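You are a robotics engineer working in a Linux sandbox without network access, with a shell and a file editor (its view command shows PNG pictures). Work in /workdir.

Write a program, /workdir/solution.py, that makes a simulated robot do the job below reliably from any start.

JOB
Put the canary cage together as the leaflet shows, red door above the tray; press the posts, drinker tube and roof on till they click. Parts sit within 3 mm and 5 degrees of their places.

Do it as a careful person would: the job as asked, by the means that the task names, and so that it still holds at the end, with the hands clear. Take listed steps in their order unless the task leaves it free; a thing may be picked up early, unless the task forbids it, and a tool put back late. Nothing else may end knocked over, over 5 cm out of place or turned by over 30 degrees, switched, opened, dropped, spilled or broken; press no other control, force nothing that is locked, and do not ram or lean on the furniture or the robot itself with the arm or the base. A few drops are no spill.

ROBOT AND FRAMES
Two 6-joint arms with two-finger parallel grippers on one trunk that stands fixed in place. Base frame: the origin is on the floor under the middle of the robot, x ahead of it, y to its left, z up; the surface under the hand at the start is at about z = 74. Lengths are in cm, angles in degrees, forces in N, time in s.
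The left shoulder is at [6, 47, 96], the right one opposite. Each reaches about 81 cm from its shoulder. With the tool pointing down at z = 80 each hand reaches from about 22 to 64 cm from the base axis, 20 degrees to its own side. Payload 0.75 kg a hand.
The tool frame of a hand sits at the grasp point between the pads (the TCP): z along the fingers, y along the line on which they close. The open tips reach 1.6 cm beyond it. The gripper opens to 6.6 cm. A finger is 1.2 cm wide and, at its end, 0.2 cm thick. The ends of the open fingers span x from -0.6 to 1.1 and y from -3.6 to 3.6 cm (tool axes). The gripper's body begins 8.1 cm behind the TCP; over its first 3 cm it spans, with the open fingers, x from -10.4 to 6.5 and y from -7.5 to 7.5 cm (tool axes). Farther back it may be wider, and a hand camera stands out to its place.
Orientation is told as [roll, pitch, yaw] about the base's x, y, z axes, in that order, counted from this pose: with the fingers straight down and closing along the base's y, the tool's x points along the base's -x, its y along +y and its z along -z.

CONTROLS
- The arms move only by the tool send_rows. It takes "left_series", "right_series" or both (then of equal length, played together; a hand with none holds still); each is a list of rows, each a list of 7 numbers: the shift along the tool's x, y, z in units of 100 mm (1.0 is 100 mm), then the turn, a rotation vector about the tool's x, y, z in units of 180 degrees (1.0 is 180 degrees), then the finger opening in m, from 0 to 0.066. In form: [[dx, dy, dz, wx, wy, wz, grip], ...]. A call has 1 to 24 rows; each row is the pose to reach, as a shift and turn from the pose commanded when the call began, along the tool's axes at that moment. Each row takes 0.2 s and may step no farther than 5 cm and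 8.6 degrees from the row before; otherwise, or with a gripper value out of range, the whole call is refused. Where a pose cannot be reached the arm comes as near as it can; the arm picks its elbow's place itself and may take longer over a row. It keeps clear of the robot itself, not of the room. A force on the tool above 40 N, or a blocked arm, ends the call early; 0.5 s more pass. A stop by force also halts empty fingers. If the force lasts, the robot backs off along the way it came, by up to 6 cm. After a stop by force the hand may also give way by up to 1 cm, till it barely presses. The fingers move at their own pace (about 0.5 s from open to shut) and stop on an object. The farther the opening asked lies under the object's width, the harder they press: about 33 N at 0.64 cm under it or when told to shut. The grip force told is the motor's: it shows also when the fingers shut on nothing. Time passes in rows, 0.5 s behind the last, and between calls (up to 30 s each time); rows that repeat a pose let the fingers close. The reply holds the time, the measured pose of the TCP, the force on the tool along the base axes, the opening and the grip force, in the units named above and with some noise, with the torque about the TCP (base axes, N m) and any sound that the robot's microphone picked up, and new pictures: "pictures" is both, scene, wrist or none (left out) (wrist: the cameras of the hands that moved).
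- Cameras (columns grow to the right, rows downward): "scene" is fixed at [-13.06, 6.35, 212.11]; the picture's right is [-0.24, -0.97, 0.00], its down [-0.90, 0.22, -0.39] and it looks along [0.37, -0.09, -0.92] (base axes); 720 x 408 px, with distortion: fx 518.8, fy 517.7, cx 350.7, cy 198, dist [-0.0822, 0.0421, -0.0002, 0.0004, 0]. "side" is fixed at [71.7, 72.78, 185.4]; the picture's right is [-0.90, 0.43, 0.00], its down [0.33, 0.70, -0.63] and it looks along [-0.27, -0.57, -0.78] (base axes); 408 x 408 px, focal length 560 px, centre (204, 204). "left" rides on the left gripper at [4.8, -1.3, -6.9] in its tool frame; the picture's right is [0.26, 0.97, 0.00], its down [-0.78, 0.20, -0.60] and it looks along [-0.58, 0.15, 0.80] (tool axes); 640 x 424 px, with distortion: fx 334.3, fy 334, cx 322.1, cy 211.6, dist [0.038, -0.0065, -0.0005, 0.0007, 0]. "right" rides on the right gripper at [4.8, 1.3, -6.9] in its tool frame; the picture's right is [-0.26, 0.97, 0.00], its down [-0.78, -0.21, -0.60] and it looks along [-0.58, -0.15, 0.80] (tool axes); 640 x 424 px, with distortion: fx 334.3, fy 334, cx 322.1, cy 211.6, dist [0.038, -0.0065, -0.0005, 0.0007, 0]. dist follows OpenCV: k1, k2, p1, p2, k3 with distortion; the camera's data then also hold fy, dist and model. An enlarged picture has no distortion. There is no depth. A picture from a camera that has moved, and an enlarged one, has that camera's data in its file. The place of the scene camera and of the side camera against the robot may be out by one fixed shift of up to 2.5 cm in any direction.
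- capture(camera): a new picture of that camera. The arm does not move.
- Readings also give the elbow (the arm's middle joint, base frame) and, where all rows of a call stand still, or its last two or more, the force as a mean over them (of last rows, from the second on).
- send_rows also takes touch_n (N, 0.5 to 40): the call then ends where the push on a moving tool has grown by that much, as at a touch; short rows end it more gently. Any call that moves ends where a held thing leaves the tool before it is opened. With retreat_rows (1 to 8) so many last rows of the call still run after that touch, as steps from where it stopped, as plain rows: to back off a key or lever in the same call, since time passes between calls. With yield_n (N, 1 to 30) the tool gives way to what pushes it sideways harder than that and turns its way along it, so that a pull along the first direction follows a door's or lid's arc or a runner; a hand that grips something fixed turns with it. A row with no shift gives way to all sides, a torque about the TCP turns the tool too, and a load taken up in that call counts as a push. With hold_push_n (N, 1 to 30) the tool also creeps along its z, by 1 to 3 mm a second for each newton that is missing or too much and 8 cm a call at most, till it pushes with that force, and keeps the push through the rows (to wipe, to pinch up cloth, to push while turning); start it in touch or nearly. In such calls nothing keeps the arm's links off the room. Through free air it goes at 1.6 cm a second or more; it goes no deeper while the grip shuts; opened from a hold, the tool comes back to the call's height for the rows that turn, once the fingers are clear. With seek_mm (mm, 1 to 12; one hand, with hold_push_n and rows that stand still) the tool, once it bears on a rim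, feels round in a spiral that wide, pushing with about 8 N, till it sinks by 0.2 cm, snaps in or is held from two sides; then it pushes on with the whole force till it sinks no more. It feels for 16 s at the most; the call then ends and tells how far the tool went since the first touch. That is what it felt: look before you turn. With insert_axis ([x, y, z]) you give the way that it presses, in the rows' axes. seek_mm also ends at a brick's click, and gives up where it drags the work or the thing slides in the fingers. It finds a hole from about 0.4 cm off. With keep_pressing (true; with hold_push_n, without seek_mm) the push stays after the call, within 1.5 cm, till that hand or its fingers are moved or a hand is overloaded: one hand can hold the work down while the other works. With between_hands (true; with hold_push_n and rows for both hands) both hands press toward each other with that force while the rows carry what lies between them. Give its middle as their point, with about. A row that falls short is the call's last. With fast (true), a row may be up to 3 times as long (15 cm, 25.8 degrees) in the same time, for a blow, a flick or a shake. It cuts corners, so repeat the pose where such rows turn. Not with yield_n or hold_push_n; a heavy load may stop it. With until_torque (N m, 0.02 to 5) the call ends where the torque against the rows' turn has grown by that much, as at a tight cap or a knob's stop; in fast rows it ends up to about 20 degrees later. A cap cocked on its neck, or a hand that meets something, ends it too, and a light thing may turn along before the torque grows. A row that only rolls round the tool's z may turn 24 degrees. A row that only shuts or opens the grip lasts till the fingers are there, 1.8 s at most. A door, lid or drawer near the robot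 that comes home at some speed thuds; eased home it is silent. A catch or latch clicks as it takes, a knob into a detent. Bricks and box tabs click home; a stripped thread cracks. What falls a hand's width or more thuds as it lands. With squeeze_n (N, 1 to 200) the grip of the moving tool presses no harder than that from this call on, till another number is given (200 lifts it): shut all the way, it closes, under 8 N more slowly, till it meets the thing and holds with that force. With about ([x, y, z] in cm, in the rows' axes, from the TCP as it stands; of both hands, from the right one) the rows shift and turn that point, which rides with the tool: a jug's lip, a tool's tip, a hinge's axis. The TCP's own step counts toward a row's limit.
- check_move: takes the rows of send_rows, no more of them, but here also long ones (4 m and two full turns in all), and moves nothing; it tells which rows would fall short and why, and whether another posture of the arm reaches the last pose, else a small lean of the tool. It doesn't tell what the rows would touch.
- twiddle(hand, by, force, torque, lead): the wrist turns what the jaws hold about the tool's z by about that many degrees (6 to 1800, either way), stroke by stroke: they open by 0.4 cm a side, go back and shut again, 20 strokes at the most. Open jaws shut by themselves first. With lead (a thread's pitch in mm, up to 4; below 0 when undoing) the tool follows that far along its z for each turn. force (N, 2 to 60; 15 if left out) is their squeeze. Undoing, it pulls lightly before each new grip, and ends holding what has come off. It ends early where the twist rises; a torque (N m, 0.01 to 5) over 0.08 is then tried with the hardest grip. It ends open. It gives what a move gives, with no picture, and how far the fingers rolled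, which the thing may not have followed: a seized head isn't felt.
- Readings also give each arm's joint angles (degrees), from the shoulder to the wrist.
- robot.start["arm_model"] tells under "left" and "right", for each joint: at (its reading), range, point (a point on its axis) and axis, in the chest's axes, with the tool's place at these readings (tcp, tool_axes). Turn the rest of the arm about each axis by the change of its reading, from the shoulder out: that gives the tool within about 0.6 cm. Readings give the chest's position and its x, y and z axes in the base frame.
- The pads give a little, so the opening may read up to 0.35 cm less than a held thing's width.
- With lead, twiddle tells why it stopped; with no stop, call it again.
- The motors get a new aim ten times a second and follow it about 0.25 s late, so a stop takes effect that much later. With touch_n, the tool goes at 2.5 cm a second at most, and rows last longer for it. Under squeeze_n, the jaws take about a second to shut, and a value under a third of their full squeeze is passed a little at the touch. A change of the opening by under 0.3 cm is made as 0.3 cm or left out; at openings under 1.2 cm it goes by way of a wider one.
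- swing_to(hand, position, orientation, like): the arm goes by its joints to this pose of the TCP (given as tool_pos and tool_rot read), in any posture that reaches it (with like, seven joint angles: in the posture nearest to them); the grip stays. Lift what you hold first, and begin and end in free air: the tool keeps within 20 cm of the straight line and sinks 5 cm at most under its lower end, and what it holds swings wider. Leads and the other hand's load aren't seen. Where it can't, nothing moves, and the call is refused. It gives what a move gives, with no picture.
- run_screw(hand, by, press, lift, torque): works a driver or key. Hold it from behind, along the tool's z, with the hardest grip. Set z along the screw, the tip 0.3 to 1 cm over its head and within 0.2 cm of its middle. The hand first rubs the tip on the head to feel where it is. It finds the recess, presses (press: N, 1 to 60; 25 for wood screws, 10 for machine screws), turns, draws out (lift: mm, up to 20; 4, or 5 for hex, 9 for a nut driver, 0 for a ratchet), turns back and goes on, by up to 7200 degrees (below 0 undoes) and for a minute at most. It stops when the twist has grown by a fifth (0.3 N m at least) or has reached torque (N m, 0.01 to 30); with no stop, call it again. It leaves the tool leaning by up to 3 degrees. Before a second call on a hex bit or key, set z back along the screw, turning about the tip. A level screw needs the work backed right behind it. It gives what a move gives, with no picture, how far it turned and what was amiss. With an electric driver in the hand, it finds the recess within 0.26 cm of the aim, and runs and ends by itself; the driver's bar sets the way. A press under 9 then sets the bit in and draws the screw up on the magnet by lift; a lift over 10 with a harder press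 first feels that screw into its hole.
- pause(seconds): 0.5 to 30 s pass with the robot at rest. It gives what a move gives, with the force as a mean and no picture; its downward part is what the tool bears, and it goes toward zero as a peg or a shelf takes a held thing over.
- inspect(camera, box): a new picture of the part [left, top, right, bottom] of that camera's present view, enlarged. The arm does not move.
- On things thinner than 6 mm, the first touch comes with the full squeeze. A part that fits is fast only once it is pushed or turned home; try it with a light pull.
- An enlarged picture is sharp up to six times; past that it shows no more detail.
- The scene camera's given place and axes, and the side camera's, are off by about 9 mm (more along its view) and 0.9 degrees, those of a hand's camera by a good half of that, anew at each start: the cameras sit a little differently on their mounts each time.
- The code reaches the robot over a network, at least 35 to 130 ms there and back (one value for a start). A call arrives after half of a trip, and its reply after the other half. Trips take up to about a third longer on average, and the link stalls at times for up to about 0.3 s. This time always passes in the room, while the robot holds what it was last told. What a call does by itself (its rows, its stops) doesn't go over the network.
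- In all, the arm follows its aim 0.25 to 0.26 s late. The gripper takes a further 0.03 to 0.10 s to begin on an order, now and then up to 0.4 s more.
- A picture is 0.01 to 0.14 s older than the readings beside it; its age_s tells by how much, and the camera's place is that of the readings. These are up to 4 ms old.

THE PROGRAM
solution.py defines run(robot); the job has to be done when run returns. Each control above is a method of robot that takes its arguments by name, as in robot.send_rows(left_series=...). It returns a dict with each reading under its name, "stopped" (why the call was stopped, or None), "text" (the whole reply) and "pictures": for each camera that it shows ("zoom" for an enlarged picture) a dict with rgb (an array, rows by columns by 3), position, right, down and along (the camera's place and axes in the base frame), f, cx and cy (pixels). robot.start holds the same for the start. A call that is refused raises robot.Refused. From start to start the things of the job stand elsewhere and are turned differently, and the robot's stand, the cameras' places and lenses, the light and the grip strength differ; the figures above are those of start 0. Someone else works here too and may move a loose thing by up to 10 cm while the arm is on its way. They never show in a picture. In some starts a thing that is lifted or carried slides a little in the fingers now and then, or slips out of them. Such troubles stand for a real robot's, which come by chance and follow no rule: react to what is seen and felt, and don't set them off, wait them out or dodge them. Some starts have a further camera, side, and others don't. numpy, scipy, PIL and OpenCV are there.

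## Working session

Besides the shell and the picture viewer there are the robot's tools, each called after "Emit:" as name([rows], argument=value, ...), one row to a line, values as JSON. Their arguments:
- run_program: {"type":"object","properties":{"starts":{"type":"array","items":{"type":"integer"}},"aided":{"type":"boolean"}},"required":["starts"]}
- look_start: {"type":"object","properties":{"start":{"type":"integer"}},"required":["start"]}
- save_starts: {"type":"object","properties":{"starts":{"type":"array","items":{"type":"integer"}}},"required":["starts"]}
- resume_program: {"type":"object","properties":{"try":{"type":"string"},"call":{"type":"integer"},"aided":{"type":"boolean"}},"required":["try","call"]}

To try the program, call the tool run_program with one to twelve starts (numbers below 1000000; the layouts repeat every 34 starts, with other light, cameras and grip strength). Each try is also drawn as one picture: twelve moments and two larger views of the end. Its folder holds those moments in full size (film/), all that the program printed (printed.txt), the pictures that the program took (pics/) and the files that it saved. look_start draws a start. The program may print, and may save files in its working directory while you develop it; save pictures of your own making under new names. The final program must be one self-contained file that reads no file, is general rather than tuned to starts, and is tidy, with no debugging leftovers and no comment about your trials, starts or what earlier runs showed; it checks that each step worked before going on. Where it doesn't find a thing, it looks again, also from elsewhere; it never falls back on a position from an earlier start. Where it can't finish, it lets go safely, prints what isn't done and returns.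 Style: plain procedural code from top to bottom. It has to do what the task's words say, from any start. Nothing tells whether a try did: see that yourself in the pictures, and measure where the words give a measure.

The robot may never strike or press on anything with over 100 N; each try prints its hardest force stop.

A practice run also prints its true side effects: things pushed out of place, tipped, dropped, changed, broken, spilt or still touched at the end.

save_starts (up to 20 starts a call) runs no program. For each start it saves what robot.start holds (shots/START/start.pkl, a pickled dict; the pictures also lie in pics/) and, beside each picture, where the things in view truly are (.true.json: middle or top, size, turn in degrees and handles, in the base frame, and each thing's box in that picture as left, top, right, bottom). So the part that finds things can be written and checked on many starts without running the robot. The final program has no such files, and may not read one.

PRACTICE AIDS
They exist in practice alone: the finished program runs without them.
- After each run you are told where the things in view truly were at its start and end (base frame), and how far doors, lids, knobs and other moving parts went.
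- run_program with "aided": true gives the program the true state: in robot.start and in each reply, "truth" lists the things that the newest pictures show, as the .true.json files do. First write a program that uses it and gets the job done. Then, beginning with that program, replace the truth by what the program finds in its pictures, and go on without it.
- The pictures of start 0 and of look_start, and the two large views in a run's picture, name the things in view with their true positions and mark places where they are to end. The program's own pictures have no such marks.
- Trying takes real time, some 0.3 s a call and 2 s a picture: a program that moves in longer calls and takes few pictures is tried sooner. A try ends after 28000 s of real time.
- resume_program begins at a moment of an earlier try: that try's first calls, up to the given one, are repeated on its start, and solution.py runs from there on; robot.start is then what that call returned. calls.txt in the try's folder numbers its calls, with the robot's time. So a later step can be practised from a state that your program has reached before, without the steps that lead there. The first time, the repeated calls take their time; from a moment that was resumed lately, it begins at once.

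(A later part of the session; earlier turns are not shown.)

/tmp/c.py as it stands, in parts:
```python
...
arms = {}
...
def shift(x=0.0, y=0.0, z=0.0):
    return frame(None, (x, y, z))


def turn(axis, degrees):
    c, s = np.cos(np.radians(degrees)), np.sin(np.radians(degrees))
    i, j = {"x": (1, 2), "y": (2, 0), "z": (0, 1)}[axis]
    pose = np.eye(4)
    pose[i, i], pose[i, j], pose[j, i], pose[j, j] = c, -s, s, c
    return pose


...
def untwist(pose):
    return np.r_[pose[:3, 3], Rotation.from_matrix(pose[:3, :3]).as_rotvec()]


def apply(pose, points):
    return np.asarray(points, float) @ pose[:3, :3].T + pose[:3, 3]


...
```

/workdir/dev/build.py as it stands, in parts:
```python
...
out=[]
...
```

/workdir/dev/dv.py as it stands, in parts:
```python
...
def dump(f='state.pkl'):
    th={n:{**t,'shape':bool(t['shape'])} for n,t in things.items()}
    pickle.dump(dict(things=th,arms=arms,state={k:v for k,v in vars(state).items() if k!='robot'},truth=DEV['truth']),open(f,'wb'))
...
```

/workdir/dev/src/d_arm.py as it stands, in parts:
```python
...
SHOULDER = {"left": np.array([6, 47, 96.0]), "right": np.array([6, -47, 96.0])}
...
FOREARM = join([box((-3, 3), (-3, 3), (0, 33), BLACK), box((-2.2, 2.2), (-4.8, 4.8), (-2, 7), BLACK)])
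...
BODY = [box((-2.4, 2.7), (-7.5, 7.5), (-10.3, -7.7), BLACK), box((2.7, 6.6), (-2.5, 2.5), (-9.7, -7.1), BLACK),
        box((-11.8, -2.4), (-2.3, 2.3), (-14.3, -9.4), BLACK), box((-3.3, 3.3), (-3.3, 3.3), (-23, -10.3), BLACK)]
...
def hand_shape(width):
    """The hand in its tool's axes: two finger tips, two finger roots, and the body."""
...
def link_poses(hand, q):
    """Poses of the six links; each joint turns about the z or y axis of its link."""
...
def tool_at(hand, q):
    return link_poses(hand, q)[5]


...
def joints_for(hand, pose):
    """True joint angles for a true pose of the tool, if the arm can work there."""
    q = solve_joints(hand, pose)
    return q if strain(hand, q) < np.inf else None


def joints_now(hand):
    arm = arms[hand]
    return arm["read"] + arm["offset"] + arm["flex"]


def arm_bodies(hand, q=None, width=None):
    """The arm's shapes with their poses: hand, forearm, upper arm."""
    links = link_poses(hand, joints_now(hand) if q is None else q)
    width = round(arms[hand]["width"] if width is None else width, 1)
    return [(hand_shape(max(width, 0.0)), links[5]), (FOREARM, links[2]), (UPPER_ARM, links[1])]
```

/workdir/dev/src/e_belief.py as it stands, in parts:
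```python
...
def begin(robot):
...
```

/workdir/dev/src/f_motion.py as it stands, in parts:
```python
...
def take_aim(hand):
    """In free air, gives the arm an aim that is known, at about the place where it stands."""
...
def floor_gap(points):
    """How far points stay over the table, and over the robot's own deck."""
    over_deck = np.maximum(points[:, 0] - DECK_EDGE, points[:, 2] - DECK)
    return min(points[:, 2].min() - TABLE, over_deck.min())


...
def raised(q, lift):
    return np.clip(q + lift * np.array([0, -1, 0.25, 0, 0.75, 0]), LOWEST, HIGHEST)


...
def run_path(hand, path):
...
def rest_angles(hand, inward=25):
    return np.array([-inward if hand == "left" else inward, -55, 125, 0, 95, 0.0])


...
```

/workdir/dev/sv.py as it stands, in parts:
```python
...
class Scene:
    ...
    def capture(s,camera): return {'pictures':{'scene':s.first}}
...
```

Emit:
run_program(starts=[300,301,302,303,304,305,306,307,308,309,310,311], aided=false)

```text
start 300: the program ran to its end; ended at 1181 s after 670 calls; force stops 0; side effects: none; picture: runs/043_start300/film.png
truly, at the start (base frame, cm): cage base middle [40.6, -0.4, 76.3], turned -60.0 degrees; dirt tray middle [29.0, 30.7, 75.0], turned -92.0 degrees; floor grille middle [26.5, -25.5, 75.1], turned -91.0 degrees; door panel middle [49.0, 33.2, 81.5], turned -92.0 degrees; clip panel middle [52.1, 33.1, 81.5], turned 88.0 degrees; end panel middle [43.5, 40.6, 81.5], turned -92.0 degrees; end panel middle [43.1, 26.2, 81.5], turned -92.0 degrees; perch middle [37.7, -23.5, 75.8], turned 0.0 degrees; perch middle [41.3, -23.5, 75.8], turned 0.0 degrees; cuttlebone middle [23.3, -11.0, 77.5], turned -130.0 degrees; seed feeder middle [29.1, -53.4, 76.0], turned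 96.0 degrees; seed feeder middle [30.8, -40.3, 76.0], turned 28.0 degrees; drinker foot middle [61.5, 26.7, 76.1], turned -144.0 degrees; corner post middle [56.6, 5.7, 83.0], turned -86.0 degrees; corner post middle [56.9, 0.7, 83.0], turned -86.0 degrees; corner post middle [57.3, -4.2, 83.0], turned -86.0 degrees
truly, at the end (base frame, cm): cage base middle [37.2, -0.5, 76.3], turned -81.0 degrees; dirt tray middle [34.8, -0.9, 75.4], turned -81.0 degrees; floor grille middle [37.2, -0.4, 77.7], turned 99.0 degrees; door panel middle [31.7, -1.4, 85.6], turned -81.0 degrees; clip panel middle [42.3, 0.3, 85.5], turned 99.0 degrees; end panel middle [38.8, -10.3, 85.5], turned -171.0 degrees; end panel middle [35.6, 9.4, 85.5], turned 9.0 degrees; perch middle [36.3, 4.0, 85.6], turned -81.0 degrees; perch middle [37.8, -5.0, 85.6], turned -81.0 degrees; cuttlebone middle [42.2, 0.4, 86.9], turned -81.0 degrees; seed feeder middle [39.1, -11.7, 81.9], turned 9.0 degrees; seed feeder middle [35.6, 10.8, 81.9], turned -171.0 degrees; drinker foot middle [31.6, -8.6, 82.8], turned -81.0 degrees; corner post middle [44.6, -9.5, 85.3], turned -82.0 degrees; corner post middle [41.6, 10.3, 85.3], turned 7.0 degrees; corner post middle [29.7, 8.5, 85.3], turned -82.0 degrees
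The cage is put together.

start 301: the program ran to its end; ended at 1316 s after 738 calls; force stops 0; side effects: none; picture: runs/043_start301/film.png
truly, at the start (base frame, cm): cage base middle [33.3, 3.0, 76.3], turned 177.0 degrees; dirt tray middle [26.8, 32.0, 75.0], turned -90.0 degrees; floor grille middle [23.9, -26.1, 75.1], turned -86.0 degrees; door panel middle [47.3, 28.9, 81.5], turned -106.0 degrees; clip panel middle [50.2, 28.1, 81.5], turned 74.0 degrees; end panel middle [43.7, 37.4, 81.5], turned -106.0 degrees; end panel middle [39.8, 23.5, 81.5], turned -106.0 degrees; perch middle [32.7, -23.5, 75.8], turned 0.0 degrees; perch middle [36.3, -23.5, 75.8], turned 0.0 degrees; cuttlebone middle [48.6, -6.5, 77.5], turned 2.0 degrees; seed feeder middle [26.1, -40.4, 76.0], turned -159.0 degrees; seed feeder middle [29.6, -50.3, 76.0], turned -45.0 degrees; drinker foot middle [24.6, 17.0, 76.1], turned -42.0 degrees; corner post middle [57.2, 1.3, 83.0], turned -98.0 degrees; corner post middle [56.5, -3.6, 83.0], turned -98.0 degrees; corner post middle [55.8, -8.6, 83.0], turned -98.0 degrees
truly, at the end (base frame, cm): cage base middle [33.5, -2.0, 76.3], turned -91.0 degrees; dirt tray middle [31.1, -1.9, 75.4], turned -91.0 degrees; floor grille middle [33.6, -2.0, 77.7], turned -91.0 degrees; door panel middle [27.9, -1.9, 85.5], turned -91.0 degrees; clip panel middle [38.8, -2.1, 85.5], turned 89.0 degrees; end panel middle [33.3, -12.0, 85.5], turned 179.0 degrees; end panel middle [33.6, 8.0, 85.5], turned 179.0 degrees; perch middle [33.5, 2.5, 85.6], turned -91.0 degrees; perch middle [33.5, -6.5, 85.6], turned -91.0 degrees; cuttlebone middle [38.6, -2.0, 86.9], turned -91.0 degrees; seed feeder middle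 [33.6, 9.4, 81.9], turned 179.0 degrees; seed feeder middle [33.3, -13.4, 81.9], turned -1.0 degrees; drinker foot middle [26.7, -9.1, 82.8], turned -91.0 degrees; corner post middle [27.4, -11.9, 85.3], turned 179.0 degrees; corner post middle [27.7, 8.1, 85.3], turned -180.0 degrees; corner post middle [39.4, -12.1, 85.3], turned 180.0 degrees
tray: the base has slipped out of the fingers; trying again
tube: the right arm was stopped on its way; trying again
tube: the right arm was stopped on its way; trying again
tube: the right arm was stopped on its way; trying again
tube: the right arm was stopped on its way; trying again
Stopped: the right arm was stopped on its way. Not done: tube, roof, finish

start 302: the program ran to its end; ended at 1183 s after 710 calls; force stops 0; side effects: none; picture: runs/043_start302/film.png
truly, at the start (base frame, cm): cage base middle [39.6, 3.8, 76.3], turned -92.0 degrees; dirt tray middle [25.8, 33.3, 75.0], turned -91.0 degrees; floor grille middle [23.7, -2.2, 75.1], turned 90.0 degrees; door panel middle [48.9, 31.4, 81.5], turned -102.0 degrees; clip panel middle [51.9, 30.8, 81.5], turned 78.0 degrees; end panel middle [44.7, 39.6, 81.5], turned -102.0 degrees; end panel middle [41.8, 25.5, 81.5], turned -102.0 degrees; perch middle [32.2, -28.4, 75.8], turned 3.0 degrees; perch middle [35.8, -28.2, 75.8], turned 3.0 degrees; cuttlebone middle [36.7, -12.4, 77.5], turned 6.0 degrees; seed feeder middle [29.7, -47.6, 76.0], turned 63.0 degrees; seed feeder middle [46.4, -49.0, 76.0], turned -68.0 degrees; drinker foot middle [53.1, 10.9, 76.1], turned -153.0 degrees; corner post middle [55.4, 3.6, 83.0], turned -95.0 degrees; corner post middle [54.9, -1.3, 83.0], turned -95.0 degrees; corner post middle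 [54.5, -6.3, 83.0], turned -95.0 degrees
truly, at the end (base frame, cm): cage base middle [34.1, -2.6, 76.3], turned -88.0 degrees; dirt tray middle [31.7, -2.8, 75.4], turned -88.0 degrees; floor grille middle [34.2, -2.5, 77.7], turned 92.0 degrees; door panel middle [28.5, -2.7, 85.5], turned -88.0 degrees; clip panel middle [39.3, -2.4, 85.5], turned 91.0 degrees; end panel middle [34.4, -12.6, 85.5], turned -178.0 degrees; end panel middle [33.8, 7.4, 85.5], turned -178.0 degrees; perch middle [34.2, -7.0, 85.6], turned -88.0 degrees; perch middle [34.0, 2.0, 85.6], turned -89.0 degrees; cuttlebone middle [39.2, -2.4, 86.9], turned -89.0 degrees; seed feeder middle [33.8, 8.9, 81.9], turned -178.0 degrees; seed feeder middle [34.3, -14.0, 81.9], turned 2.0 degrees; drinker foot middle [27.5, -9.9, 82.8], turned -88.0 degrees; corner post middle [27.8, 7.2, 85.3], turned -89.0 degrees; corner post middle [28.3, -12.8, 85.3], turned -89.0 degrees; corner post middle [39.8, 7.5, 85.3], turned -88.0 degrees
The cage is put together.

start 303: the program ran to its end; ended at 1168 s after 701 calls; force stops 0; side effects: none; picture: runs/043_start303/film.png
truly, at the start (base frame, cm): cage base middle [46.9, -6.3, 76.3], turned -91.0 degrees; dirt tray middle [36.1, 23.3, 75.0], turned -90.0 degrees; floor grille middle [32.0, -36.0, 75.1], turned -89.0 degrees; door panel middle [56.3, 22.6, 81.5], turned -103.0 degrees; clip panel middle [59.3, 21.9, 81.5], turned 77.0 degrees; end panel middle [52.3, 30.9, 81.5], turned -103.0 degrees; end panel middle [49.1, 16.8, 81.5], turned -103.0 degrees; perch middle [42.0, -27.1, 75.8], turned 2.0 degrees; perch middle [45.6, -27.0, 75.8], turned 2.0 degrees; cuttlebone middle [32.6, -14.3, 77.5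], turned 64.0 degrees; seed feeder middle [37.7, -53.6, 76.0], turned -165.0 degrees; seed feeder middle [58.5, -57.5, 76.0], turned -89.0 degrees; drinker foot middle [60.0, 4.2, 76.1], turned -90.0 degrees; corner post middle [60.0, -5.1, 83.0], turned -93.0 degrees; corner post middle [59.7, -10.1, 83.0], turned -93.0 degrees; corner post middle [59.5, -15.1, 83.0], turned -93.0 degrees
truly, at the end (base frame, cm): cage base middle [34.3, -2.0, 76.3], turned -90.0 degrees; dirt tray middle [31.9, -2.0, 75.4], turned -90.0 degrees; floor grille middle [34.3, -1.9, 77.7], turned 90.0 degrees; door panel middle [28.7, -2.0, 85.6], turned -90.0 degrees; clip panel middle [39.6, -2.0, 85.5], turned 90.0 degrees; end panel middle [34.2, -12.0, 85.5], turned 0.0 degrees; end panel middle [34.4, 8.0, 85.5], turned 180.0 degrees; perch middle [34.2, 2.5, 85.6], turned -90.0 degrees; perch middle [34.2, -6.4, 85.6], turned -90.0 degrees; cuttlebone middle [39.4, -2.0, 86.9], turned 90.0 degrees; seed feeder middle [34.4, 9.4, 81.9], turned 180.0 degrees; seed feeder middle [34.2, -13.4, 81.9], turned 0.0 degrees; drinker foot middle [27.6, -9.1, 82.8], turned -90.0 degrees; corner post middle [28.3, -11.9, 85.3], turned -89.0 degrees; corner post middle [28.4, 8.1, 85.3], turned 179.0 degrees; corner post middle [40.3, -12.0, 85.3], turned -91.0 degrees
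The cage is put together.

start 304: the program ran to its end; ended at 1152 s after 686 calls; force stops 0; side effects: none; picture: runs/043_start304/film.png
truly, at the start (base frame, cm): cage base middle [40.5, -1.0, 76.3], turned -83.0 degrees; dirt tray middle [29.8, 26.6, 75.0], turned -91.0 degrees; floor grille middle [27.4, -27.0, 75.1], turned -84.0 degrees; door panel middle [48.7, 32.7, 81.5], turned -91.0 degrees; clip panel middle [51.8, 32.6, 81.5], turned 89.0 degrees; end panel middle [43.1, 40.0, 81.5], turned -91.0 degrees; end panel middle [42.8, 25.6, 81.5], turned -91.0 degrees; perch middle [40.6, -23.5, 75.8], turned 1.0 degrees; perch middle [44.2, -23.4, 75.8], turned 1.0 degrees; cuttlebone middle [43.5, -49.3, 77.5], turned -11.0 degrees; seed feeder middle [34.2, -50.0, 76.0], turned 171.0 degrees; seed feeder middle [43.6, -41.4, 76.0], turned 135.0 degrees; drinker foot middle [69.0, 24.5, 76.1], turned -90.0 degrees; corner post middle [60.7, 7.3, 83.0], turned -96.0 degrees; corner post middle [60.1, 2.3, 83.0], turned -96.0 degrees; corner post middle [59.6, -2.6, 83.0], turned -96.0 degrees
truly, at the end (base frame, cm): cage base middle [34.0, -1.9, 76.3], turned -90.0 degrees; dirt tray middle [31.6, -1.8, 75.4], turned -90.0 degrees; floor grille middle [34.0, -1.8, 77.7], turned 90.0 degrees; door panel middle [28.4, -1.9, 85.6], turned -90.0 degrees; clip panel middle [39.2, -1.8, 85.5], turned 90.0 degrees; end panel middle [34.0, -11.9, 85.5], turned 0.0 degrees; end panel middle [33.9, 8.1, 85.5], turned -180.0 degrees; perch middle [33.9, 2.7, 85.6], turned -89.0 degrees; perch middle [33.9, -6.4, 85.6], turned -89.0 degrees; cuttlebone middle [39.2, -1.7, 86.9], turned 90.0 degrees; seed feeder middle [34.1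, -13.3, 81.9], turned 0.0 degrees; seed feeder middle [33.9, 9.6, 81.9], turned -180.0 degrees; drinker foot middle [27.3, -9.1, 82.8], turned -90.0 degrees; corner post middle [39.9, 8.1, 85.3], turned -91.0 degrees; corner post middle [27.9, 8.1, 85.3], turned 179.0 degrees; corner post middle [28.0, -11.9, 85.3], turned -179.0 degrees
The cage is put together.

start 305: the program ran to its end; ended at 1348 s after 789 calls; force stops 0; side effects: none; picture: runs/043_start305/film.png
truly, at the start (base frame, cm): cage base middle [51.2, -1.8, 76.3], turned -89.0 degrees; dirt tray middle [38.3, 32.1, 75.0], turned -76.0 degrees; floor grille middle [32.9, -29.1, 75.1], turned -100.0 degrees; door panel middle [58.3, 26.4, 81.5], turned -92.0 degrees; clip panel middle [61.4, 26.3, 81.5], turned 88.0 degrees; end panel middle [52.7, 33.8, 81.5], turned -92.0 degrees; end panel middle [52.3, 19.4, 81.5], turned -92.0 degrees; perch middle [42.7, -28.5, 75.8], turned 0.0 degrees; perch middle [46.3, -28.5, 75.8], turned 0.0 degrees; cuttlebone middle [39.9, -15.3, 77.5], turned 162.0 degrees; seed feeder middle [39.5, -51.8, 76.0], turned 150.0 degrees; seed feeder middle [62.2, -50.2, 76.0], turned 39.0 degrees; drinker foot middle [40.9, 14.5, 76.1], turned 39.0 degrees; corner post middle [63.0, 2.5, 83.0], turned -90.0 degrees; corner post middle [63.0, -2.5, 83.0], turned -90.0 degrees; corner post middle [63.0, -7.5, 83.0], turned -90.0 degrees
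truly, at the end (base frame, cm): cage base middle [33.9, 3.8, 76.3], turned -89.0 degrees; dirt tray middle [31.5, 3.9, 75.4], turned -89.0 degrees; floor grille middle [33.9, 3.8, 77.7], turned 91.0 degrees; door panel middle [28.3, 3.7, 85.6], turned -90.0 degrees; clip panel middle [39.2, 3.9, 85.5], turned 90.0 degrees; end panel middle [34.1, -6.2, 85.5], turned -180.0 degrees; end panel middle [33.9, 13.8, 85.5], turned -179.0 degrees; perch middle [33.7, 8.3, 85.6], turned -89.0 degrees; perch middle [33.9, -0.7, 85.6], turned -89.0 degrees; cuttlebone middle [39.0, 4.0, 86.9], turned 90.0 degrees; seed feeder middle [34.0, 15.2, 81.9], turned -179.0 degrees; seed feeder middle [34.0, -7.6, 81.9], turned 0.0 degrees; drinker foot middle [27.3, -3.4, 82.8], turned -90.0 degrees; corner post middle [27.8, 13.8, 85.3], turned 0.0 degrees; corner post middle [28.0, -6.2, 85.3], turned -88.0 degrees; corner post middle [40.0, -6.1, 85.3], turned -88.0 degrees
post: the right arm was stopped on its way; trying again
The cage is put together.

start 306: the program ran to its end; ended at 1416 s after 803 calls; force stops 0; side effects: none; picture: runs/043_start306/film.png
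truly, at the start (base frame, cm): cage base middle [38.9, -5.4, 76.3], turned 86.0 degrees; dirt tray middle [23.8, 27.4, 75.0], turned -90.0 degrees; floor grille middle [21.3, -28.2, 75.1], turned -90.0 degrees; door panel middle [43.3, 25.3, 81.5], turned -91.0 degrees; clip panel middle [46.4, 25.2, 81.5], turned 89.0 degrees; end panel middle [37.7, 32.6, 81.5], turned -91.0 degrees; end panel middle [37.4, 18.2, 81.5], turned -91.0 degrees; perch middle [33.9, -29.2, 75.8], turned 5.0 degrees; perch middle [37.5, -28.9, 75.8], turned 5.0 degrees; cuttlebone middle [48.9, -22.0, 77.5], turned -25.0 degrees; seed feeder middle [40.3, -56.1, 76.0], turned -137.0 degrees; seed feeder middle [31.6, -53.0, 76.0], turned 52.0 degrees; drinker foot middle [25.9, -14.4, 76.1], turned 95.0 degrees; corner post middle [53.7, 4.4, 83.0], turned -82.0 degrees; corner post middle [54.4, -0.6, 83.0], turned -82.0 degrees; corner post middle [55.1, -5.5, 83.0], turned -82.0 degrees
truly, at the end (base frame, cm): cage base middle [34.2, -2.1, 76.3], turned -90.0 degrees; dirt tray middle [31.8, -2.1, 75.4], turned -90.0 degrees; floor grille middle [34.3, -2.1, 77.7], turned -90.0 degrees; door panel middle [28.7, -2.1, 85.6], turned -90.0 degrees; clip panel middle [39.4, -2.1, 85.5], turned 90.0 degrees; end panel middle [34.2, -12.1, 85.5], turned -1.0 degrees; end panel middle [34.3, 7.9, 85.5], turned -1.0 degrees; perch middle [34.2, -6.7, 85.6], turned -90.0 degrees; perch middle [34.2, 2.3, 85.6], turned -90.0 degrees; cuttlebone middle [39.3, -2.0, 86.9], turned -90.0 degrees; seed feeder middle [34.4, -13.5, 81.9], turned -1.0 degrees; seed feeder middle [34.5, 9.3, 81.9], turned 179.0 degrees; drinker foot middle [27.5, -9.1, 82.8], turned -90.0 degrees; corner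 post middle [28.2, -12.0, 85.3], turned -90.0 degrees; corner post middle [28.3, 8.0, 85.3], turned -89.0 degrees; corner post middle [40.3, 7.9, 85.3], turned 0.0 degrees
cage site: the feeder has slipped out of the fingers; trying again
clip panel: the clip panel has slipped out of the fingers; trying again
The cage is put together.

start 307: the program ran to its end; ended at 1305 s after 758 calls; force stops 0; side effects: none; picture: runs/043_start307/film.png
truly, at the start (base frame, cm): cage base middle [45.5, -13.0, 76.3], turned -94.0 degrees; dirt tray middle [34.9, 25.3, 75.0], turned -102.0 degrees; floor grille middle [29.3, -32.1, 75.1], turned -87.0 degrees; door panel middle [58.8, 19.4, 81.5], turned -107.0 degrees; clip panel middle [61.7, 18.5, 81.5], turned 73.0 degrees; end panel middle [55.4, 28.0, 81.5], turned -107.0 degrees; end panel middle [51.1, 14.2, 81.5], turned -107.0 degrees; perch middle [37.9, -34.0, 75.8], turned 0.0 degrees; perch middle [41.5, -34.0, 75.8], turned 0.0 degrees; cuttlebone middle [26.8, -54.9, 77.5], turned -144.0 degrees; seed feeder middle [25.0, -48.7, 76.0], turned -63.0 degrees; seed feeder middle [41.8, -57.6, 76.0], turned 11.0 degrees; drinker foot middle [32.1, -10.7, 76.1], turned -178.0 degrees; corner post middle [60.0, -1.4, 83.0], turned -98.0 degrees; corner post middle [59.3, -6.4, 83.0], turned -98.0 degrees; corner post middle [58.6, -11.3, 83.0], turned -98.0 degrees
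truly, at the end (base frame, cm): cage base middle [34.5, -2.4, 76.3], turned -91.0 degrees; dirt tray middle [32.1, -2.4, 75.4], turned -91.0 degrees; floor grille middle [34.6, -2.3, 77.7], turned 89.0 degrees; door panel middle [28.9, -2.2, 85.6], turned -91.0 degrees; clip panel middle [39.7, -2.4, 85.5], turned 89.0 degrees; end panel middle [34.4, -12.4, 85.5], turned 179.0 degrees; end panel middle [34.7, 7.6, 85.5], turned 179.0 degrees; perch middle [34.7, 2.2, 85.6], turned 89.0 degrees; perch middle [34.4, -6.8, 85.6], turned -91.0 degrees; cuttlebone middle [39.6, -2.3, 86.9], turned 89.0 degrees; seed feeder middle [34.6, 9.0, 81.9], turned 179.0 degrees; seed feeder middle [34.3, -13.8, 81.9], turned -1.0 degrees; drinker foot middle [27.6, -9.4, 82.8], turned -91.0 degrees; corner post middle [28.3, -12.3, 85.3], turned 179.0 degrees; corner post middle [28.6, 7.7, 85.3], turned 179.0 degrees; corner post middle [40.3, -12.5, 85.3], turned 180.0 degrees
cage site: the base has slipped out of the fingers; trying again
The cage is put together.

start 308: the program ran to its end; ended at 1239 s after 704 calls; force stops 0; side effects: none; picture: runs/043_start308/film.png
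truly, at the start (base frame, cm): cage base middle [43.9, -6.4, 76.3], turned 95.0 degrees; dirt tray middle [38.9, 21.3, 75.0], turned -98.0 degrees; floor grille middle [28.1, -40.6, 75.1], turned -88.0 degrees; door panel middle [61.9, 21.7, 81.5], turned -86.0 degrees; clip panel middle [65.0, 21.9, 81.5], turned 94.0 degrees; end panel middle [55.7, 28.5, 81.5], turned -86.0 degrees; end panel middle [56.7, 14.1, 81.5], turned -86.0 degrees; perch middle [37.9, -35.3, 75.8], turned 3.0 degrees; perch middle [41.5, -35.1, 75.8], turned 3.0 degrees; cuttlebone middle [40.7, -23.9, 77.5], turned 125.0 degrees; seed feeder middle [30.0, -55.0, 76.0], turned -19.0 degrees; seed feeder middle [45.4, -56.0, 76.0], turned -109.0 degrees; drinker foot middle [24.5, 1.9, 76.1], turned -27.0 degrees; corner post middle [57.4, -3.5, 83.0], turned -94.0 degrees; corner post middle [57.0, -8.5, 83.0], turned -94.0 degrees; corner post middle [56.6, -13.5, 83.0], turned -94.0 degrees
truly, at the end (base frame, cm): cage base middle [33.7, 1.6, 76.3], turned -89.0 degrees; dirt tray middle [31.3, 1.6, 75.4], turned -89.0 degrees; floor grille middle [33.7, 1.7, 77.7], turned -89.0 degrees; door panel middle [28.1, 1.6, 85.6], turned -89.0 degrees; clip panel middle [38.9, 1.7, 85.5], turned 91.0 degrees; end panel middle [33.8, -8.4, 85.5], turned -179.0 degrees; end panel middle [33.5, 11.6, 85.5], turned 1.0 degrees; perch middle [33.5, 6.1, 85.6], turned 91.0 degrees; perch middle [33.6, -2.8, 85.6], turned -89.0 degrees; cuttlebone middle [38.8, 1.8, 86.9], turned -89.0 degrees; seed feeder middle [33.5, 13.0, 81.9], turned -179.0 degrees; seed feeder middle [34.0, -9.8, 81.9], turned 1.0 degrees; drinker foot middle [27.1, -5.6, 82.8], turned -89.0 degrees; corner post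 middle [27.8, -8.5, 85.3], turned -89.0 degrees; corner post middle [27.5, 11.5, 85.3], turned -89.0 degrees; corner post middle [39.8, -8.3, 85.3], turned -88.0 degrees
The cage is put together.

start 309: the program ran to its end; ended at 1208 s after 717 calls; force stops 0; side effects: none; picture: runs/043_start309/film.png
truly, at the start (base frame, cm): cage base middle [40.8, -7.1, 76.3], turned 83.0 degrees; dirt tray middle [25.0, 21.1, 75.0], turned -92.0 degrees; floor grille middle [22.9, -21.9, 75.1], turned -84.0 degrees; door panel middle [52.4, 24.6, 81.5], turned -66.0 degrees; clip panel middle [55.2, 25.9, 81.5], turned 114.0 degrees; end panel middle [44.2, 28.8, 81.5], turned -66.0 degrees; end panel middle [50.1, 15.7, 81.5], turned -66.0 degrees; perch middle [32.0, -31.8, 75.8], turned 2.0 degrees; perch middle [35.6, -31.7, 75.8], turned 2.0 degrees; cuttlebone middle [42.6, -51.2, 77.5], turned -85.0 degrees; seed feeder middle [24.4, -39.4, 76.0], turned 25.0 degrees; seed feeder middle [25.0, -56.2, 76.0], turned -96.0 degrees; drinker foot middle [24.3, -2.8, 76.1], turned -14.0 degrees; corner post middle [56.3, 1.1, 83.0], turned -96.0 degrees; corner post middle [55.8, -3.9, 83.0], turned -96.0 degrees; corner post middle [55.3, -8.9, 83.0], turned -96.0 degrees
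truly, at the end (base frame, cm): cage base middle [34.6, -1.6, 76.3], turned -88.0 degrees; dirt tray middle [32.2, -1.6, 75.4], turned -88.0 degrees; floor grille middle [34.7, -1.6, 77.7], turned 92.0 degrees; door panel middle [29.1, -1.7, 85.6], turned -88.0 degrees; clip panel middle [39.9, -1.5, 85.5], turned 92.0 degrees; end panel middle [34.9, -11.6, 85.5], turned -179.0 degrees; end panel middle [34.4, 8.4, 85.5], turned 2.0 degrees; perch middle [34.7, -6.1, 85.6], turned -89.0 degrees; perch middle [34.4, 3.0, 85.6], turned 91.0 degrees; cuttlebone middle [39.8, -1.4, 86.9], turned 92.0 degrees; seed feeder middle [34.3, 9.8, 81.9], turned -178.0 degrees; seed feeder middle [35.0, -13.0, 81.9], turned 1.0 degrees; drinker foot middle [28.1, -8.9, 82.8], turned -88.0 degrees; corner post middle [28.4, 8.3, 85.3], turned -91.0 degrees; corner post middle [28.9, -11.7, 85.3], turned -89.0 degrees; corner post middle [40.4, 8.6, 85.3], turned -88.0 degrees
The cage is put together.

start 310: the program ran to its end; ended at 1212 s after 714 calls; force stops 0; side effects: none; picture: runs/043_start310/film.png
truly, at the start (base frame, cm): cage base middle [47.1, 2.5, 76.3], turned -172.0 degrees; dirt tray middle [35.9, 27.7, 75.0], turned -97.0 degrees; floor grille middle [34.0, -26.7, 75.1], turned -89.0 degrees; door panel middle [55.4, 32.6, 81.5], turned -96.0 degrees; clip panel middle [58.5, 32.3, 81.5], turned 84.0 degrees; end panel middle [50.4, 40.3, 81.5], turned -96.0 degrees; end panel middle [49.0, 26.0, 81.5], turned -96.0 degrees; perch middle [42.5, -21.2, 75.8], turned 2.0 degrees; perch middle [46.1, -21.0, 75.8], turned 2.0 degrees; cuttlebone middle [41.9, -44.0, 77.5], turned -170.0 degrees; seed feeder middle [44.0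, -52.5, 76.0], turned -104.0 degrees; seed feeder middle [45.2, -38.6, 76.0], turned 9.0 degrees; drinker foot middle [30.5, -12.0, 76.1], turned -68.0 degrees; corner post middle [64.5, 3.0, 83.0], turned -81.0 degrees; corner post middle [65.3, -2.0, 83.0], turned -81.0 degrees; corner post middle [66.1, -6.9, 83.0], turned -81.0 degrees
truly, at the end (base frame, cm): cage base middle [34.9, -0.2, 76.3], turned -90.0 degrees; dirt tray middle [32.5, -0.3, 75.4], turned -90.0 degrees; floor grille middle [35.0, -0.2, 77.7], turned -90.0 degrees; door panel middle [29.3, -0.2, 85.6], turned -90.0 degrees; clip panel middle [40.1, -0.3, 85.5], turned 90.0 degrees; end panel middle [34.9, -10.2, 85.5], turned 180.0 degrees; end panel middle [34.9, 9.8, 85.5], turned -180.0 degrees; perch middle [34.8, -4.7, 85.6], turned -90.0 degrees; perch middle [34.8, 4.2, 85.6], turned 90.0 degrees; cuttlebone middle [40.0, -0.2, 86.9], turned -90.0 degrees; seed feeder middle [34.8, -11.7, 81.9], turned 0.0 degrees; seed feeder middle [34.8, 11.2, 81.9], turned -180.0 degrees; drinker foot middle [28.2, -7.5, 82.8], turned -90.0 degrees; corner post middle [28.9, -10.3, 85.3], turned -88.0 degrees; corner post middle [28.9, 9.7, 85.3], turned -89.0 degrees; corner post middle [40.9, -10.2, 85.3], turned -89.0 degrees
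The cage is put together.

start 311: the program ran to its end; ended at 1243 s after 731 calls; force stops 0; side effects: none; picture: runs/043_start311/film.png
truly, at the start (base frame, cm): cage base middle [45.2, -2.8, 76.3], turned -94.0 degrees; dirt tray middle [33.7, 36.3, 75.0], turned -92.0 degrees; floor grille middle [28.3, -27.0, 75.1], turned -90.0 degrees; door panel middle [54.3, 27.7, 81.5], turned -101.0 degrees; clip panel middle [57.3, 27.2, 81.5], turned 79.0 degrees; end panel middle [49.9, 35.9, 81.5], turned -101.0 degrees; end panel middle [47.3, 21.7, 81.5], turned -101.0 degrees; perch middle [37.7, -23.5, 75.8], turned 0.0 degrees; perch middle [41.3, -23.5, 75.8], turned 0.0 degrees; cuttlebone middle [28.3, 3.0, 77.5], turned 16.0 degrees; seed feeder middle [41.4, -54.9, 76.0], turned -54.0 degrees; seed feeder middle [28.5, -44.1, 76.0], turned 86.0 degrees; drinker foot middle [34.8, 20.0, 76.1], turned 99.0 degrees; corner post middle [61.0, 3.5, 83.0], turned -99.0 degrees; corner post middle [60.2, -1.4, 83.0], turned -99.0 degrees; corner post middle [59.4, -6.3, 83.0], turned -99.0 degrees
truly, at the end (base frame, cm): cage base middle [33.8, -1.8, 76.3], turned -91.0 degrees; dirt tray middle [31.4, -1.9, 75.4], turned -91.0 degrees; floor grille middle [33.9, -1.9, 77.7], turned 89.0 degrees; door panel middle [28.2, -1.8, 85.6], turned -91.0 degrees; clip panel middle [39.0, -1.9, 85.5], turned 89.0 degrees; end panel middle [33.7, -11.9, 85.5], turned 179.0 degrees; end panel middle [33.9, 8.2, 85.5], turned -1.0 degrees; perch middle [33.8, 2.7, 85.6], turned -90.0 degrees; perch middle [33.6, -6.3, 85.6], turned -90.0 degrees; cuttlebone middle [38.9, -1.8, 86.9], turned -91.0 degrees; seed feeder middle [33.6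, -13.3, 81.9], turned -1.0 degrees; seed feeder middle [33.9, 9.6, 81.9], turned 179.0 degrees; drinker foot middle [27.0, -8.9, 82.8], turned -91.0 degrees; corner post middle [27.6, -11.8, 85.3], turned 179.0 degrees; corner post middle [28.0, 8.2, 85.3], turned -180.0 degrees; corner post middle [39.6, -11.9, 85.3], turned 180.0 degrees
The cage is put together.
```

```bash
cd /workdir/runs/043_start301; ls; tail -30 calls.txt | cut -c1-260; cd ../043_start305; grep -n -i -E "stop|reach|short" calls.txt | cut -c1-250 | head
```

```text
calls.txt
film
film.png
pics
printed.txt
solution.py
709 1248.8 s send_rows
710 1248.9 s inspect
711 1249.1 s inspect
712 1255.2 s send_rows
713 1256.9 s send_rows
714 1257.7 s swing_to
715 1262.9 s send_rows
716 1264.9 s send_rows
717 1265.0 s inspect
718 1265.2 s inspect
719 1271.8 s send_rows
720 1273.4 s send_rows
721 1274.2 s swing_to
722 1279.4 s send_rows
723 1281.4 s send_rows
724 1281.5 s inspect
725 1281.7 s inspect
726 1288.0 s send_rows
727 1289.6 s send_rows
728 1290.4 s swing_to
729 1295.5 s send_rows
730 1297.5 s send_rows
731 1297.5 s inspect
732 1297.8 s inspect
733 1304.1 s send_rows
734 1305.8 s send_rows
735 1307.6 s send_rows
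736 1308.4 s swing_to
737 1313.2 s send_rows
738 1316.2 s send_rows
```

View /workdir/runs/043_start301/film.png

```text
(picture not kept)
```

```bash
cd /workdir; cp solution.py dev/built_043.py; sed -n 690,713p runs/043_start301/calls.txt; cat > solution.py <<'EOF'
def run(robot):
    print(robot.start["text"])
    print({k: v for k, v in robot.start.items() if k not in ("text", "pictures", "arm_model")})
    print(robot.capture(camera="scene")["text"])
    robot.capture(camera="right")
EOF
```

```text
690 1212.6 s capture
691 1213.7 s inspect
692 1215.2 s send_rows
693 1216.1 s send_rows
694 1216.8 s send_rows
695 1217.7 s send_rows
696 1219.7 s send_rows
697 1221.5 s send_rows
698 1222.2 s inspect
699 1224.3 s send_rows
700 1225.7 s send_rows
701 1227.3 s inspect
702 1228.5 s inspect
703 1228.7 s inspect
704 1234.3 s send_rows
705 1237.5 s send_rows
706 1241.1 s send_rows
707 1242.0 s swing_to
708 1247.0 s send_rows
709 1248.8 s send_rows
710 1248.9 s inspect
711 1249.1 s inspect
712 1255.2 s send_rows
713 1256.9 s send_rows
```

Emit:
resume_program(try="043_start301", call=713)

```text
start 301: the program ran to its end; ended at 1257 s after 2 calls; force stops 0; side effects: none; picture: runs/044_start301/film.png
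truly, at the start (base frame, cm): cage base middle [33.3, 3.0, 76.3], turned 177.0 degrees; dirt tray middle [26.8, 32.0, 75.0], turned -90.0 degrees; floor grille middle [23.9, -26.1, 75.1], turned -86.0 degrees; door panel middle [47.3, 28.9, 81.5], turned -106.0 degrees; clip panel middle [50.2, 28.1, 81.5], turned 74.0 degrees; end panel middle [43.7, 37.4, 81.5], turned -106.0 degrees; end panel middle [39.8, 23.5, 81.5], turned -106.0 degrees; perch middle [32.7, -23.5, 75.8], turned 0.0 degrees; perch middle [36.3, -23.5, 75.8], turned 0.0 degrees; cuttlebone middle [48.6, -6.5, 77.5], turned 2.0 degrees; seed feeder middle [26.1, -40.4, 76.0], turned -159.0 degrees; seed feeder middle [29.6, -50.3, 76.0], turned -45.0 degrees; drinker foot middle [24.6, 17.0, 76.1], turned -42.0 degrees; corner post middle [57.2, 1.3, 83.0], turned -98.0 degrees; corner post middle [56.5, -3.6, 83.0], turned -98.0 degrees; corner post middle [55.8, -8.6, 83.0], turned -98.0 degrees
truly, at the end (base frame, cm): cage base middle [33.5, -2.0, 76.3], turned -91.0 degrees; dirt tray middle [31.1, -1.9, 75.4], turned -91.0 degrees; floor grille middle [33.6, -2.0, 77.7], turned -91.0 degrees; door panel middle [27.9, -1.9, 85.5], turned -91.0 degrees; clip panel middle [38.8, -2.1, 85.5], turned 89.0 degrees; end panel middle [33.3, -12.0, 85.5], turned 179.0 degrees; end panel middle [33.6, 8.0, 85.5], turned 179.0 degrees; perch middle [33.5, 2.5, 85.6], turned -91.0 degrees; perch middle [33.5, -6.5, 85.6], turned -91.0 degrees; cuttlebone middle [38.6, -2.0, 86.9], turned -91.0 degrees; seed feeder middle [33.6, 9.4, 81.9], turned 179.0 degrees; seed feeder middle [33.3, -13.4, 81.9], turned -1.0 degrees; drinker foot middle [26.7, -9.1, 82.8], turned -91.0 degrees; corner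 post middle [27.4, -11.9, 85.3], turned 179.0 degrees; corner post middle [27.7, 8.1, 85.3], turned -180.0 degrees; corner post middle [39.4, -12.1, 85.3], turned 180.0 degrees
t: 1256.9
left_tool_pos: [17.27, 42.12, 108.99]
left_tool_rot: [0.9, -15.4, -27.3]
left_ft_force: [1.0, -0.2, 1.8]
left_wrist_torque: [0.01, 0.04, -0.05]
left_gripper_width: 5.99
left_grasp_force: 0.1
left_joint angles: [23.1, -55.1, 0.0, 125.2, 0.2, 94.5, -4.1]
left_elbow: [-13.51, 55.29, 118.01]
right_tool_pos: [31.4, -43.93, 83.88]
right_tool_rot: [-2.1, 32.2, -151.0]
right_ft_force: [1.4, -0.2, 2.6]
right_wrist_torque: [0.07, 0.04, 0.07]
right_gripper_width: 4.98
right_grasp_force: 0.1
right_joint angles: [-9.3, -8.7, 0.0, 158.0, 75.8, 21.7, 71.0]
right_elbow: [7.28, -47.21, 126.6]
right hand out of reach, approached as far as the arm can: row 5 (row 5: the arm would meet the robot's body; short by 0.6 cm and 2.0 degrees)
right joints allow a turn about the tool's z of: [0.0, -240.0]
chest position: [-0.0, 0.01, 95.99]
chest axes: [[1.0, 0.0, 0.0], [0.0, 1.0, 0.0], [0.0, 0.0, 1.0]]
{'stopped': None, 't': 1256.9, 'left_tool_pos': [17.27, 42.12, 108.99], 'left_tool_rot': [0.9, -15.4, -27.3], 'left_ft_force': [1.0, -0.2, 1.8], 'left_wrist_torque': [0.01, 0.04, -0.05], 'left_gripper_width': 5.99, 'left_grasp_force': 0.1, 'left_joint angles': [23.1, -55.1, 0.0, 125.2, 0.2, 94.5, -4.1], 'left_elbow': [-13.51, 55.29, 118.01], 'right_tool_pos': [31.4, -43.93, 83.88], 'right_tool_rot': [-2.1, 32.2, -151.0], 'right_ft_force': [1.4, -0.2, 2.6], 'right_wrist_torque': [0.07, 0.04, 0.07], 'right_gripper_width': 4.98, 'right_grasp_force': 0.1, 'right_joint angles': [-9.3, -8.7, 0.0, 158.0, 75.8, 21.7, 71.0], 'right_elbow': [7.28, -47.21, 126.6], 'right hand out of reach, approached as far as the arm can': "row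 5 (row 5: the arm would meet the robot's body; short by 0.6 cm and 2.0 degrees)", "right joints allow a turn about the tool's z of": [0.0, -240.0], 'chest position': [-0.0, 0.01, 95.99], 'chest axes': [[1.0, 0.0, 0.0], [0.0, 1.0, 0.0], [0.0, 0.0, 1.0]]}
taken
```

```bash
cd /workdir/dev; cp built_043.py ../solution.py; cat > /tmp/q.py <<'EOF'
import importlib.util,numpy as np
s=importlib.util.spec_from_file_location('a','/workdir/dev/built_043.py');m=importlib.util.module_from_spec(s);s.loader.exec_module(m)
np.set_printoptions(precision=1,suppress=True)
q=np.array([-9.3,-8.7,158,75.8,21.7,71.])
L=m.link_poses('right',q)
print(L[:,:3,3])
for b in m.BODY: 
    P=m.apply(L[5],b['points']);print(P.min(0),P.max(0),np.linalg.norm(P[:,:2]-[6,-47],axis=1).min())
print(m.apply(L[5],m.BODY[2]['points']))
P=m.apply(L[2],m.FOREARM['corners']);print(P)
EOF
python /tmp/q.py; grep -h "stopped:" /workdir/runs/0[3-4]*/out.txt | cut -c1-260 | sort | uniq -c | sort -rn | head -30; ls /workdir/runs/044_start301/pics
```

```text
[[  6.  -47.   96. ]
 [  6.  -47.   96. ]
 [  7.4 -47.2 126.6]
 [ 22.5 -49.7 100.8]
 [ 22.5 -49.7 100.8]
 [ 31.5 -43.9  83.9]]
[ 21.3 -54.4  88.9] [ 33.8 -38.5  94.2] 16.300448466461905
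[ 27.9 -47.8  91.2] [ 34.4 -41.1  95.7] 22.14275436197429
[ 15.2 -54.9  85.4] [ 26.6 -45.6  94.7] 9.973482936825397
[ 17.  -54.8  90.7] [ 30.9 -42.7 105.2] 11.239691883455937
[[ 15.2 -50.9  89.7]
 [ 17.4 -49.5  85.6]
 [ 17.5 -54.9  89.6]
 [ 19.7 -53.5  85.4]
 [ 22.1 -47.   94.7]
 [ 24.3 -45.6  90.6]
 [ 24.4 -51.   94.6]
 [ 26.6 -49.6  90.5]]
[[  9.4 -50.6 128.1]
 [ 26.1 -53.3  99.7]
 [ 10.4 -44.7 128.1]
 [ 27.  -47.4  99.7]
 [  4.3 -49.8 125. ]
 [ 21.  -52.5  96.7]
 [  5.3 -43.8 125. ]
 [ 21.9 -46.6  96.7]
 [  7.5 -52.1 129.4]
 [ 12.  -52.8 121.7]
 [  9.  -42.6 129.4]
 [ 13.5 -43.4 121.7]
 [  3.7 -51.5 127.2]
 [  8.3 -52.2 119.4]
 [  5.3 -42.  127.2]
 [  9.8 -42.8 119.4]]
      1 1244.8 right stopped: ['stops so far: 1, the hardest at 40 N', 'stopped in row 6 (right hand): the force on the tool passed its limit at 40 N (the readings are from after the stop); the commanded pose is now the measured one']
      1  834.9 right stopped: ['chest position: [0.01, -0.0, 96.01]', 'chest axes: [[1.0, 0.0, 0.0], [0.0, 1.0, 0.0], [0.0, 0.0, 1.0]]']
      1  758.9 left stopped: ['chest axes: [[1.0, 0.0, 0.0], [0.0, 1.0, 0.0], [0.0, 0.0, 1.0]]', 'stopped in row 7 (left hand): the held thing left the tool; the commanded pose is now the measured one']
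      1  734.6 right stopped: ['chest axes: [[1.0, 0.0, 0.0], [0.0, 1.0, 0.0], [0.0, 0.0, 1.0]]', 'stops so far: 1, the hardest at 40 N']
      1  717.7 right stopped: ['stops so far: 1, the hardest at 40 N', 'stopped in row 6 (right hand): the force on the tool passed its limit at 40 N (the readings are from after the stop) (hand on the other arm); the commanded pose is now the measured one']
      1  692.6 left stopped: ['chest axes: [[1.0, 0.0, 0.0], [0.0, 1.0, 0.0], [0.0, 0.0, 1.0]]', 'stopped in row 4 (left hand): the held thing left the tool; the commanded pose is now the measured one']
      1  690.1 left stopped: ['chest axes: [[1.0, 0.0, 0.0], [0.0, 1.0, 0.0], [0.0, 0.0, 1.0]]', 'stopped in row 5 (left hand): the held thing left the tool; the commanded pose is now the measured one']
      1  690.0 left stopped: ['chest axes: [[1.0, 0.0, 0.0], [0.0, 1.0, 0.0], [0.0, 0.0, 1.0]]', 'stopped in row 5 (left hand): the held thing left the tool; the commanded pose is now the measured one']
      1  685.8 left stopped: ['chest axes: [[1.0, 0.0, 0.0], [0.0, 1.0, 0.0], [0.0, 0.0, 1.0]]', 'stopped in row 9 (left hand): the held thing left the tool; the commanded pose is now the measured one']
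      1  648.5 left stopped: ['stops so far: 4, the hardest at 59 N', 'stopped in row 20 (left hand): the force on the tool passed its limit at 57 N (the readings are from after the stop); the commanded pose is now the measured one']
      1  597.9 left stopped: ['stops so far: 3, the hardest at 59 N', 'stopped in row 20 (left hand): the force on the tool passed its limit at 59 N (the readings are from after the stop); the commanded pose is now the measured one']
      1  597.2 left stopped: ['chest axes: [[1.0, 0.0, 0.0], [0.0, 1.0, 0.0], [0.0, 0.0, 1.0]]', 'stopped in row 1 (left hand): the held thing left the tool; the commanded pose is now the measured one']
      1  547.6 left stopped: ['stops so far: 2, the hardest at 57 N', 'stopped in row 20 (left hand): the force on the tool passed its limit at 52 N (the readings are from after the stop); the commanded pose is now the measured one']
      1  499.5 right stopped: ['stops so far: 1, the hardest at 57 N', 'stopped in row 21 (right hand): the force on the tool passed its limit at 57 N (the readings are from after the stop); the commanded pose is now the measured one']
      1  466.2 right stopped: ['stops so far: 1, the hardest at 40 N', 'stopped in row 14 (right hand): the force on the tool passed its limit at 40 N (the readings are from after the stop); the commanded pose is now the measured one']
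      1  295.4 right stopped: ['chest position: [-0.01, -0.0, 95.99]', 'chest axes: [[1.0, 0.0, 0.0], [0.0, 1.0, 0.0], [0.0, 0.0, 1.0]]']
      1  256.1 left stopped: ['chest axes: [[1.0, 0.0, 0.0], [0.0, 1.0, 0.0], [0.0, 0.0, 1.0]]', 'stopped in row 5 (left hand): the held thing left the tool; the commanded pose is now the measured one']
      1  188.7 right stopped: ['chest axes: [[1.0, 0.0, 0.0], [0.0, 1.0, 0.0], [0.0, 0.0, 1.0]]', 'stopped in row 8 (right hand): the held thing left the tool; the commanded pose is now the measured one']
771_scene.json
771_scene.png
772_right.json
772_right.png
```

View /workdir/runs/044_start301/pics/771_scene.png

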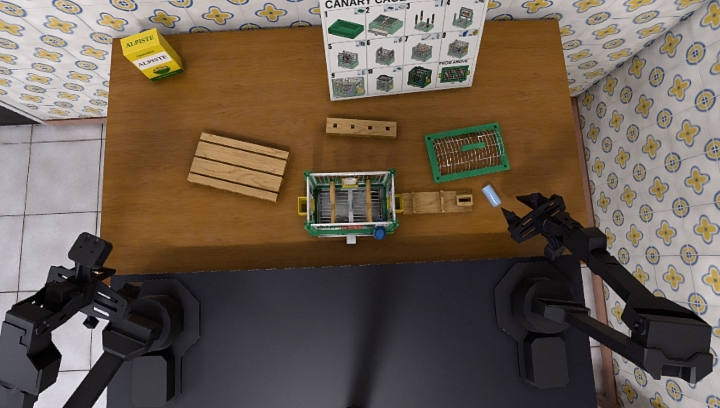

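```bash
cd /workdir; cat > solution.py <<'EOF'
import pickle, importlib.util, numpy as np
s=importlib.util.spec_from_file_location('a','/workdir/dev/built_043.py');m=importlib.util.module_from_spec(s);s.loader.exec_module(m)
def run(robot):
    m.begin(robot);rng=np.random.default_rng(0);out=[]
    for h in m.HANDS:
        m.take_aim(h);m.run_path(h,[m.raised(m.joints_now(h),15),m.rest_angles(h)])
    for h,sg in (('right',-1),('left',1)):
        n=0
        while n<170:
            P=m.shift(rng.uniform(17,36),sg*rng.uniform(0,66),rng.uniform(76,96))@m.turn('z',rng.uniform(0,360))@m.turn('y',rng.uniform(0,65))@m.turn('z',rng.uniform(0,360))@m.DOWN
            q=m.joints_for(h,P)
            if q is None: continue
            g=min(m.floor_gap(m.apply(p,sh['cloud'])+[0,0,0]) for sh,p in m.arm_bodies(h,q,4.0))
            C=m.apply(P,m.hand_shape(4.0)['cloud']);d=np.maximum(C[:,0]-17.6,C[:,2]-83.2).min();r=np.linalg.norm(C[:,:2]-m.SHOULDER[h][:2],axis=1).min()
            if g<0.3 or not (d<4 or r<13): continue
            a=m.joints_now(h);back=np.linalg.inv(m.arms[h]['aim'])
            poses=[m.tool_at(h,a+(q-a)*k/12) for k in range(1,13)]
            rows=[[*(x[:3]/10).tolist(),*(x[3:]/np.pi).tolist(),0.04] for x in (m.untwist(back@p) for p in poses)]
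            try: t=robot.check_move(**{h+'_series':rows})['text']
            except robot.Refused as e: t='REFUSED '+str(e)
            out.append((h,q,a,t));n+=1
    pickle.dump(out,open('cm.pkl','wb'))
EOF
```

```text
(no output)
```

Emit:
run_program(starts=[301], aided=true)

```text
start 301: the program ran to its end; ended at 41 s after 344 calls; force stops 0; side effects: none; picture: runs/045_start301/film.png
truly, at the start (base frame, cm): cage base middle [33.3, 3.0, 76.3], turned 177.0 degrees; dirt tray middle [26.8, 32.0, 75.0], turned -90.0 degrees; floor grille middle [23.9, -26.1, 75.1], turned -86.0 degrees; door panel middle [47.3, 28.9, 81.5], turned -106.0 degrees; clip panel middle [50.2, 28.1, 81.5], turned 74.0 degrees; end panel middle [43.7, 37.4, 81.5], turned -106.0 degrees; end panel middle [39.8, 23.5, 81.5], turned -106.0 degrees; perch middle [32.7, -23.5, 75.8], turned 0.0 degrees; perch middle [36.3, -23.5, 75.8], turned 0.0 degrees; cuttlebone middle [48.6, -6.5, 77.5], turned 2.0 degrees; seed feeder middle [26.1, -40.4, 76.0], turned -159.0 degrees; seed feeder middle [29.6, -50.3, 76.0], turned -45.0 degrees; drinker foot middle [24.6, 17.0, 76.1], turned -42.0 degrees; corner post middle [57.2, 1.3, 83.0], turned -98.0 degrees; corner post middle [56.5, -3.6, 83.0], turned -98.0 degrees; corner post middle [55.8, -8.6, 83.0], turned -98.0 degrees
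truly, at the end (base frame, cm): cage base middle [33.3, 3.0, 76.3], turned 177.0 degrees; dirt tray middle [26.8, 32.0, 75.0], turned -90.0 degrees; floor grille middle [23.9, -26.1, 75.1], turned -86.0 degrees; door panel middle [47.3, 28.9, 81.5], turned -106.0 degrees; clip panel middle [50.2, 28.1, 81.5], turned 74.0 degrees; end panel middle [43.7, 37.4, 81.5], turned -106.0 degrees; end panel middle [39.8, 23.5, 81.5], turned -106.0 degrees; perch middle [32.7, -23.5, 75.8], turned 0.0 degrees; perch middle [36.3, -23.5, 75.8], turned 0.0 degrees; cuttlebone middle [48.6, -6.5, 77.5], turned 2.0 degrees; seed feeder middle [26.1, -40.4, 76.0], turned -159.0 degrees; seed feeder middle [29.6, -50.3, 76.0], turned -45.0 degrees; drinker foot middle [24.6, 17.0, 76.1], turned -42.0 degrees; corner post middle [57.2, 1.3, 83.0], turned -98.0 degrees; corner post middle [56.5, -3.6, 83.0], turned -98.0 degrees; corner post middle [55.8, -8.6, 83.0], turned -98.0 degrees
```

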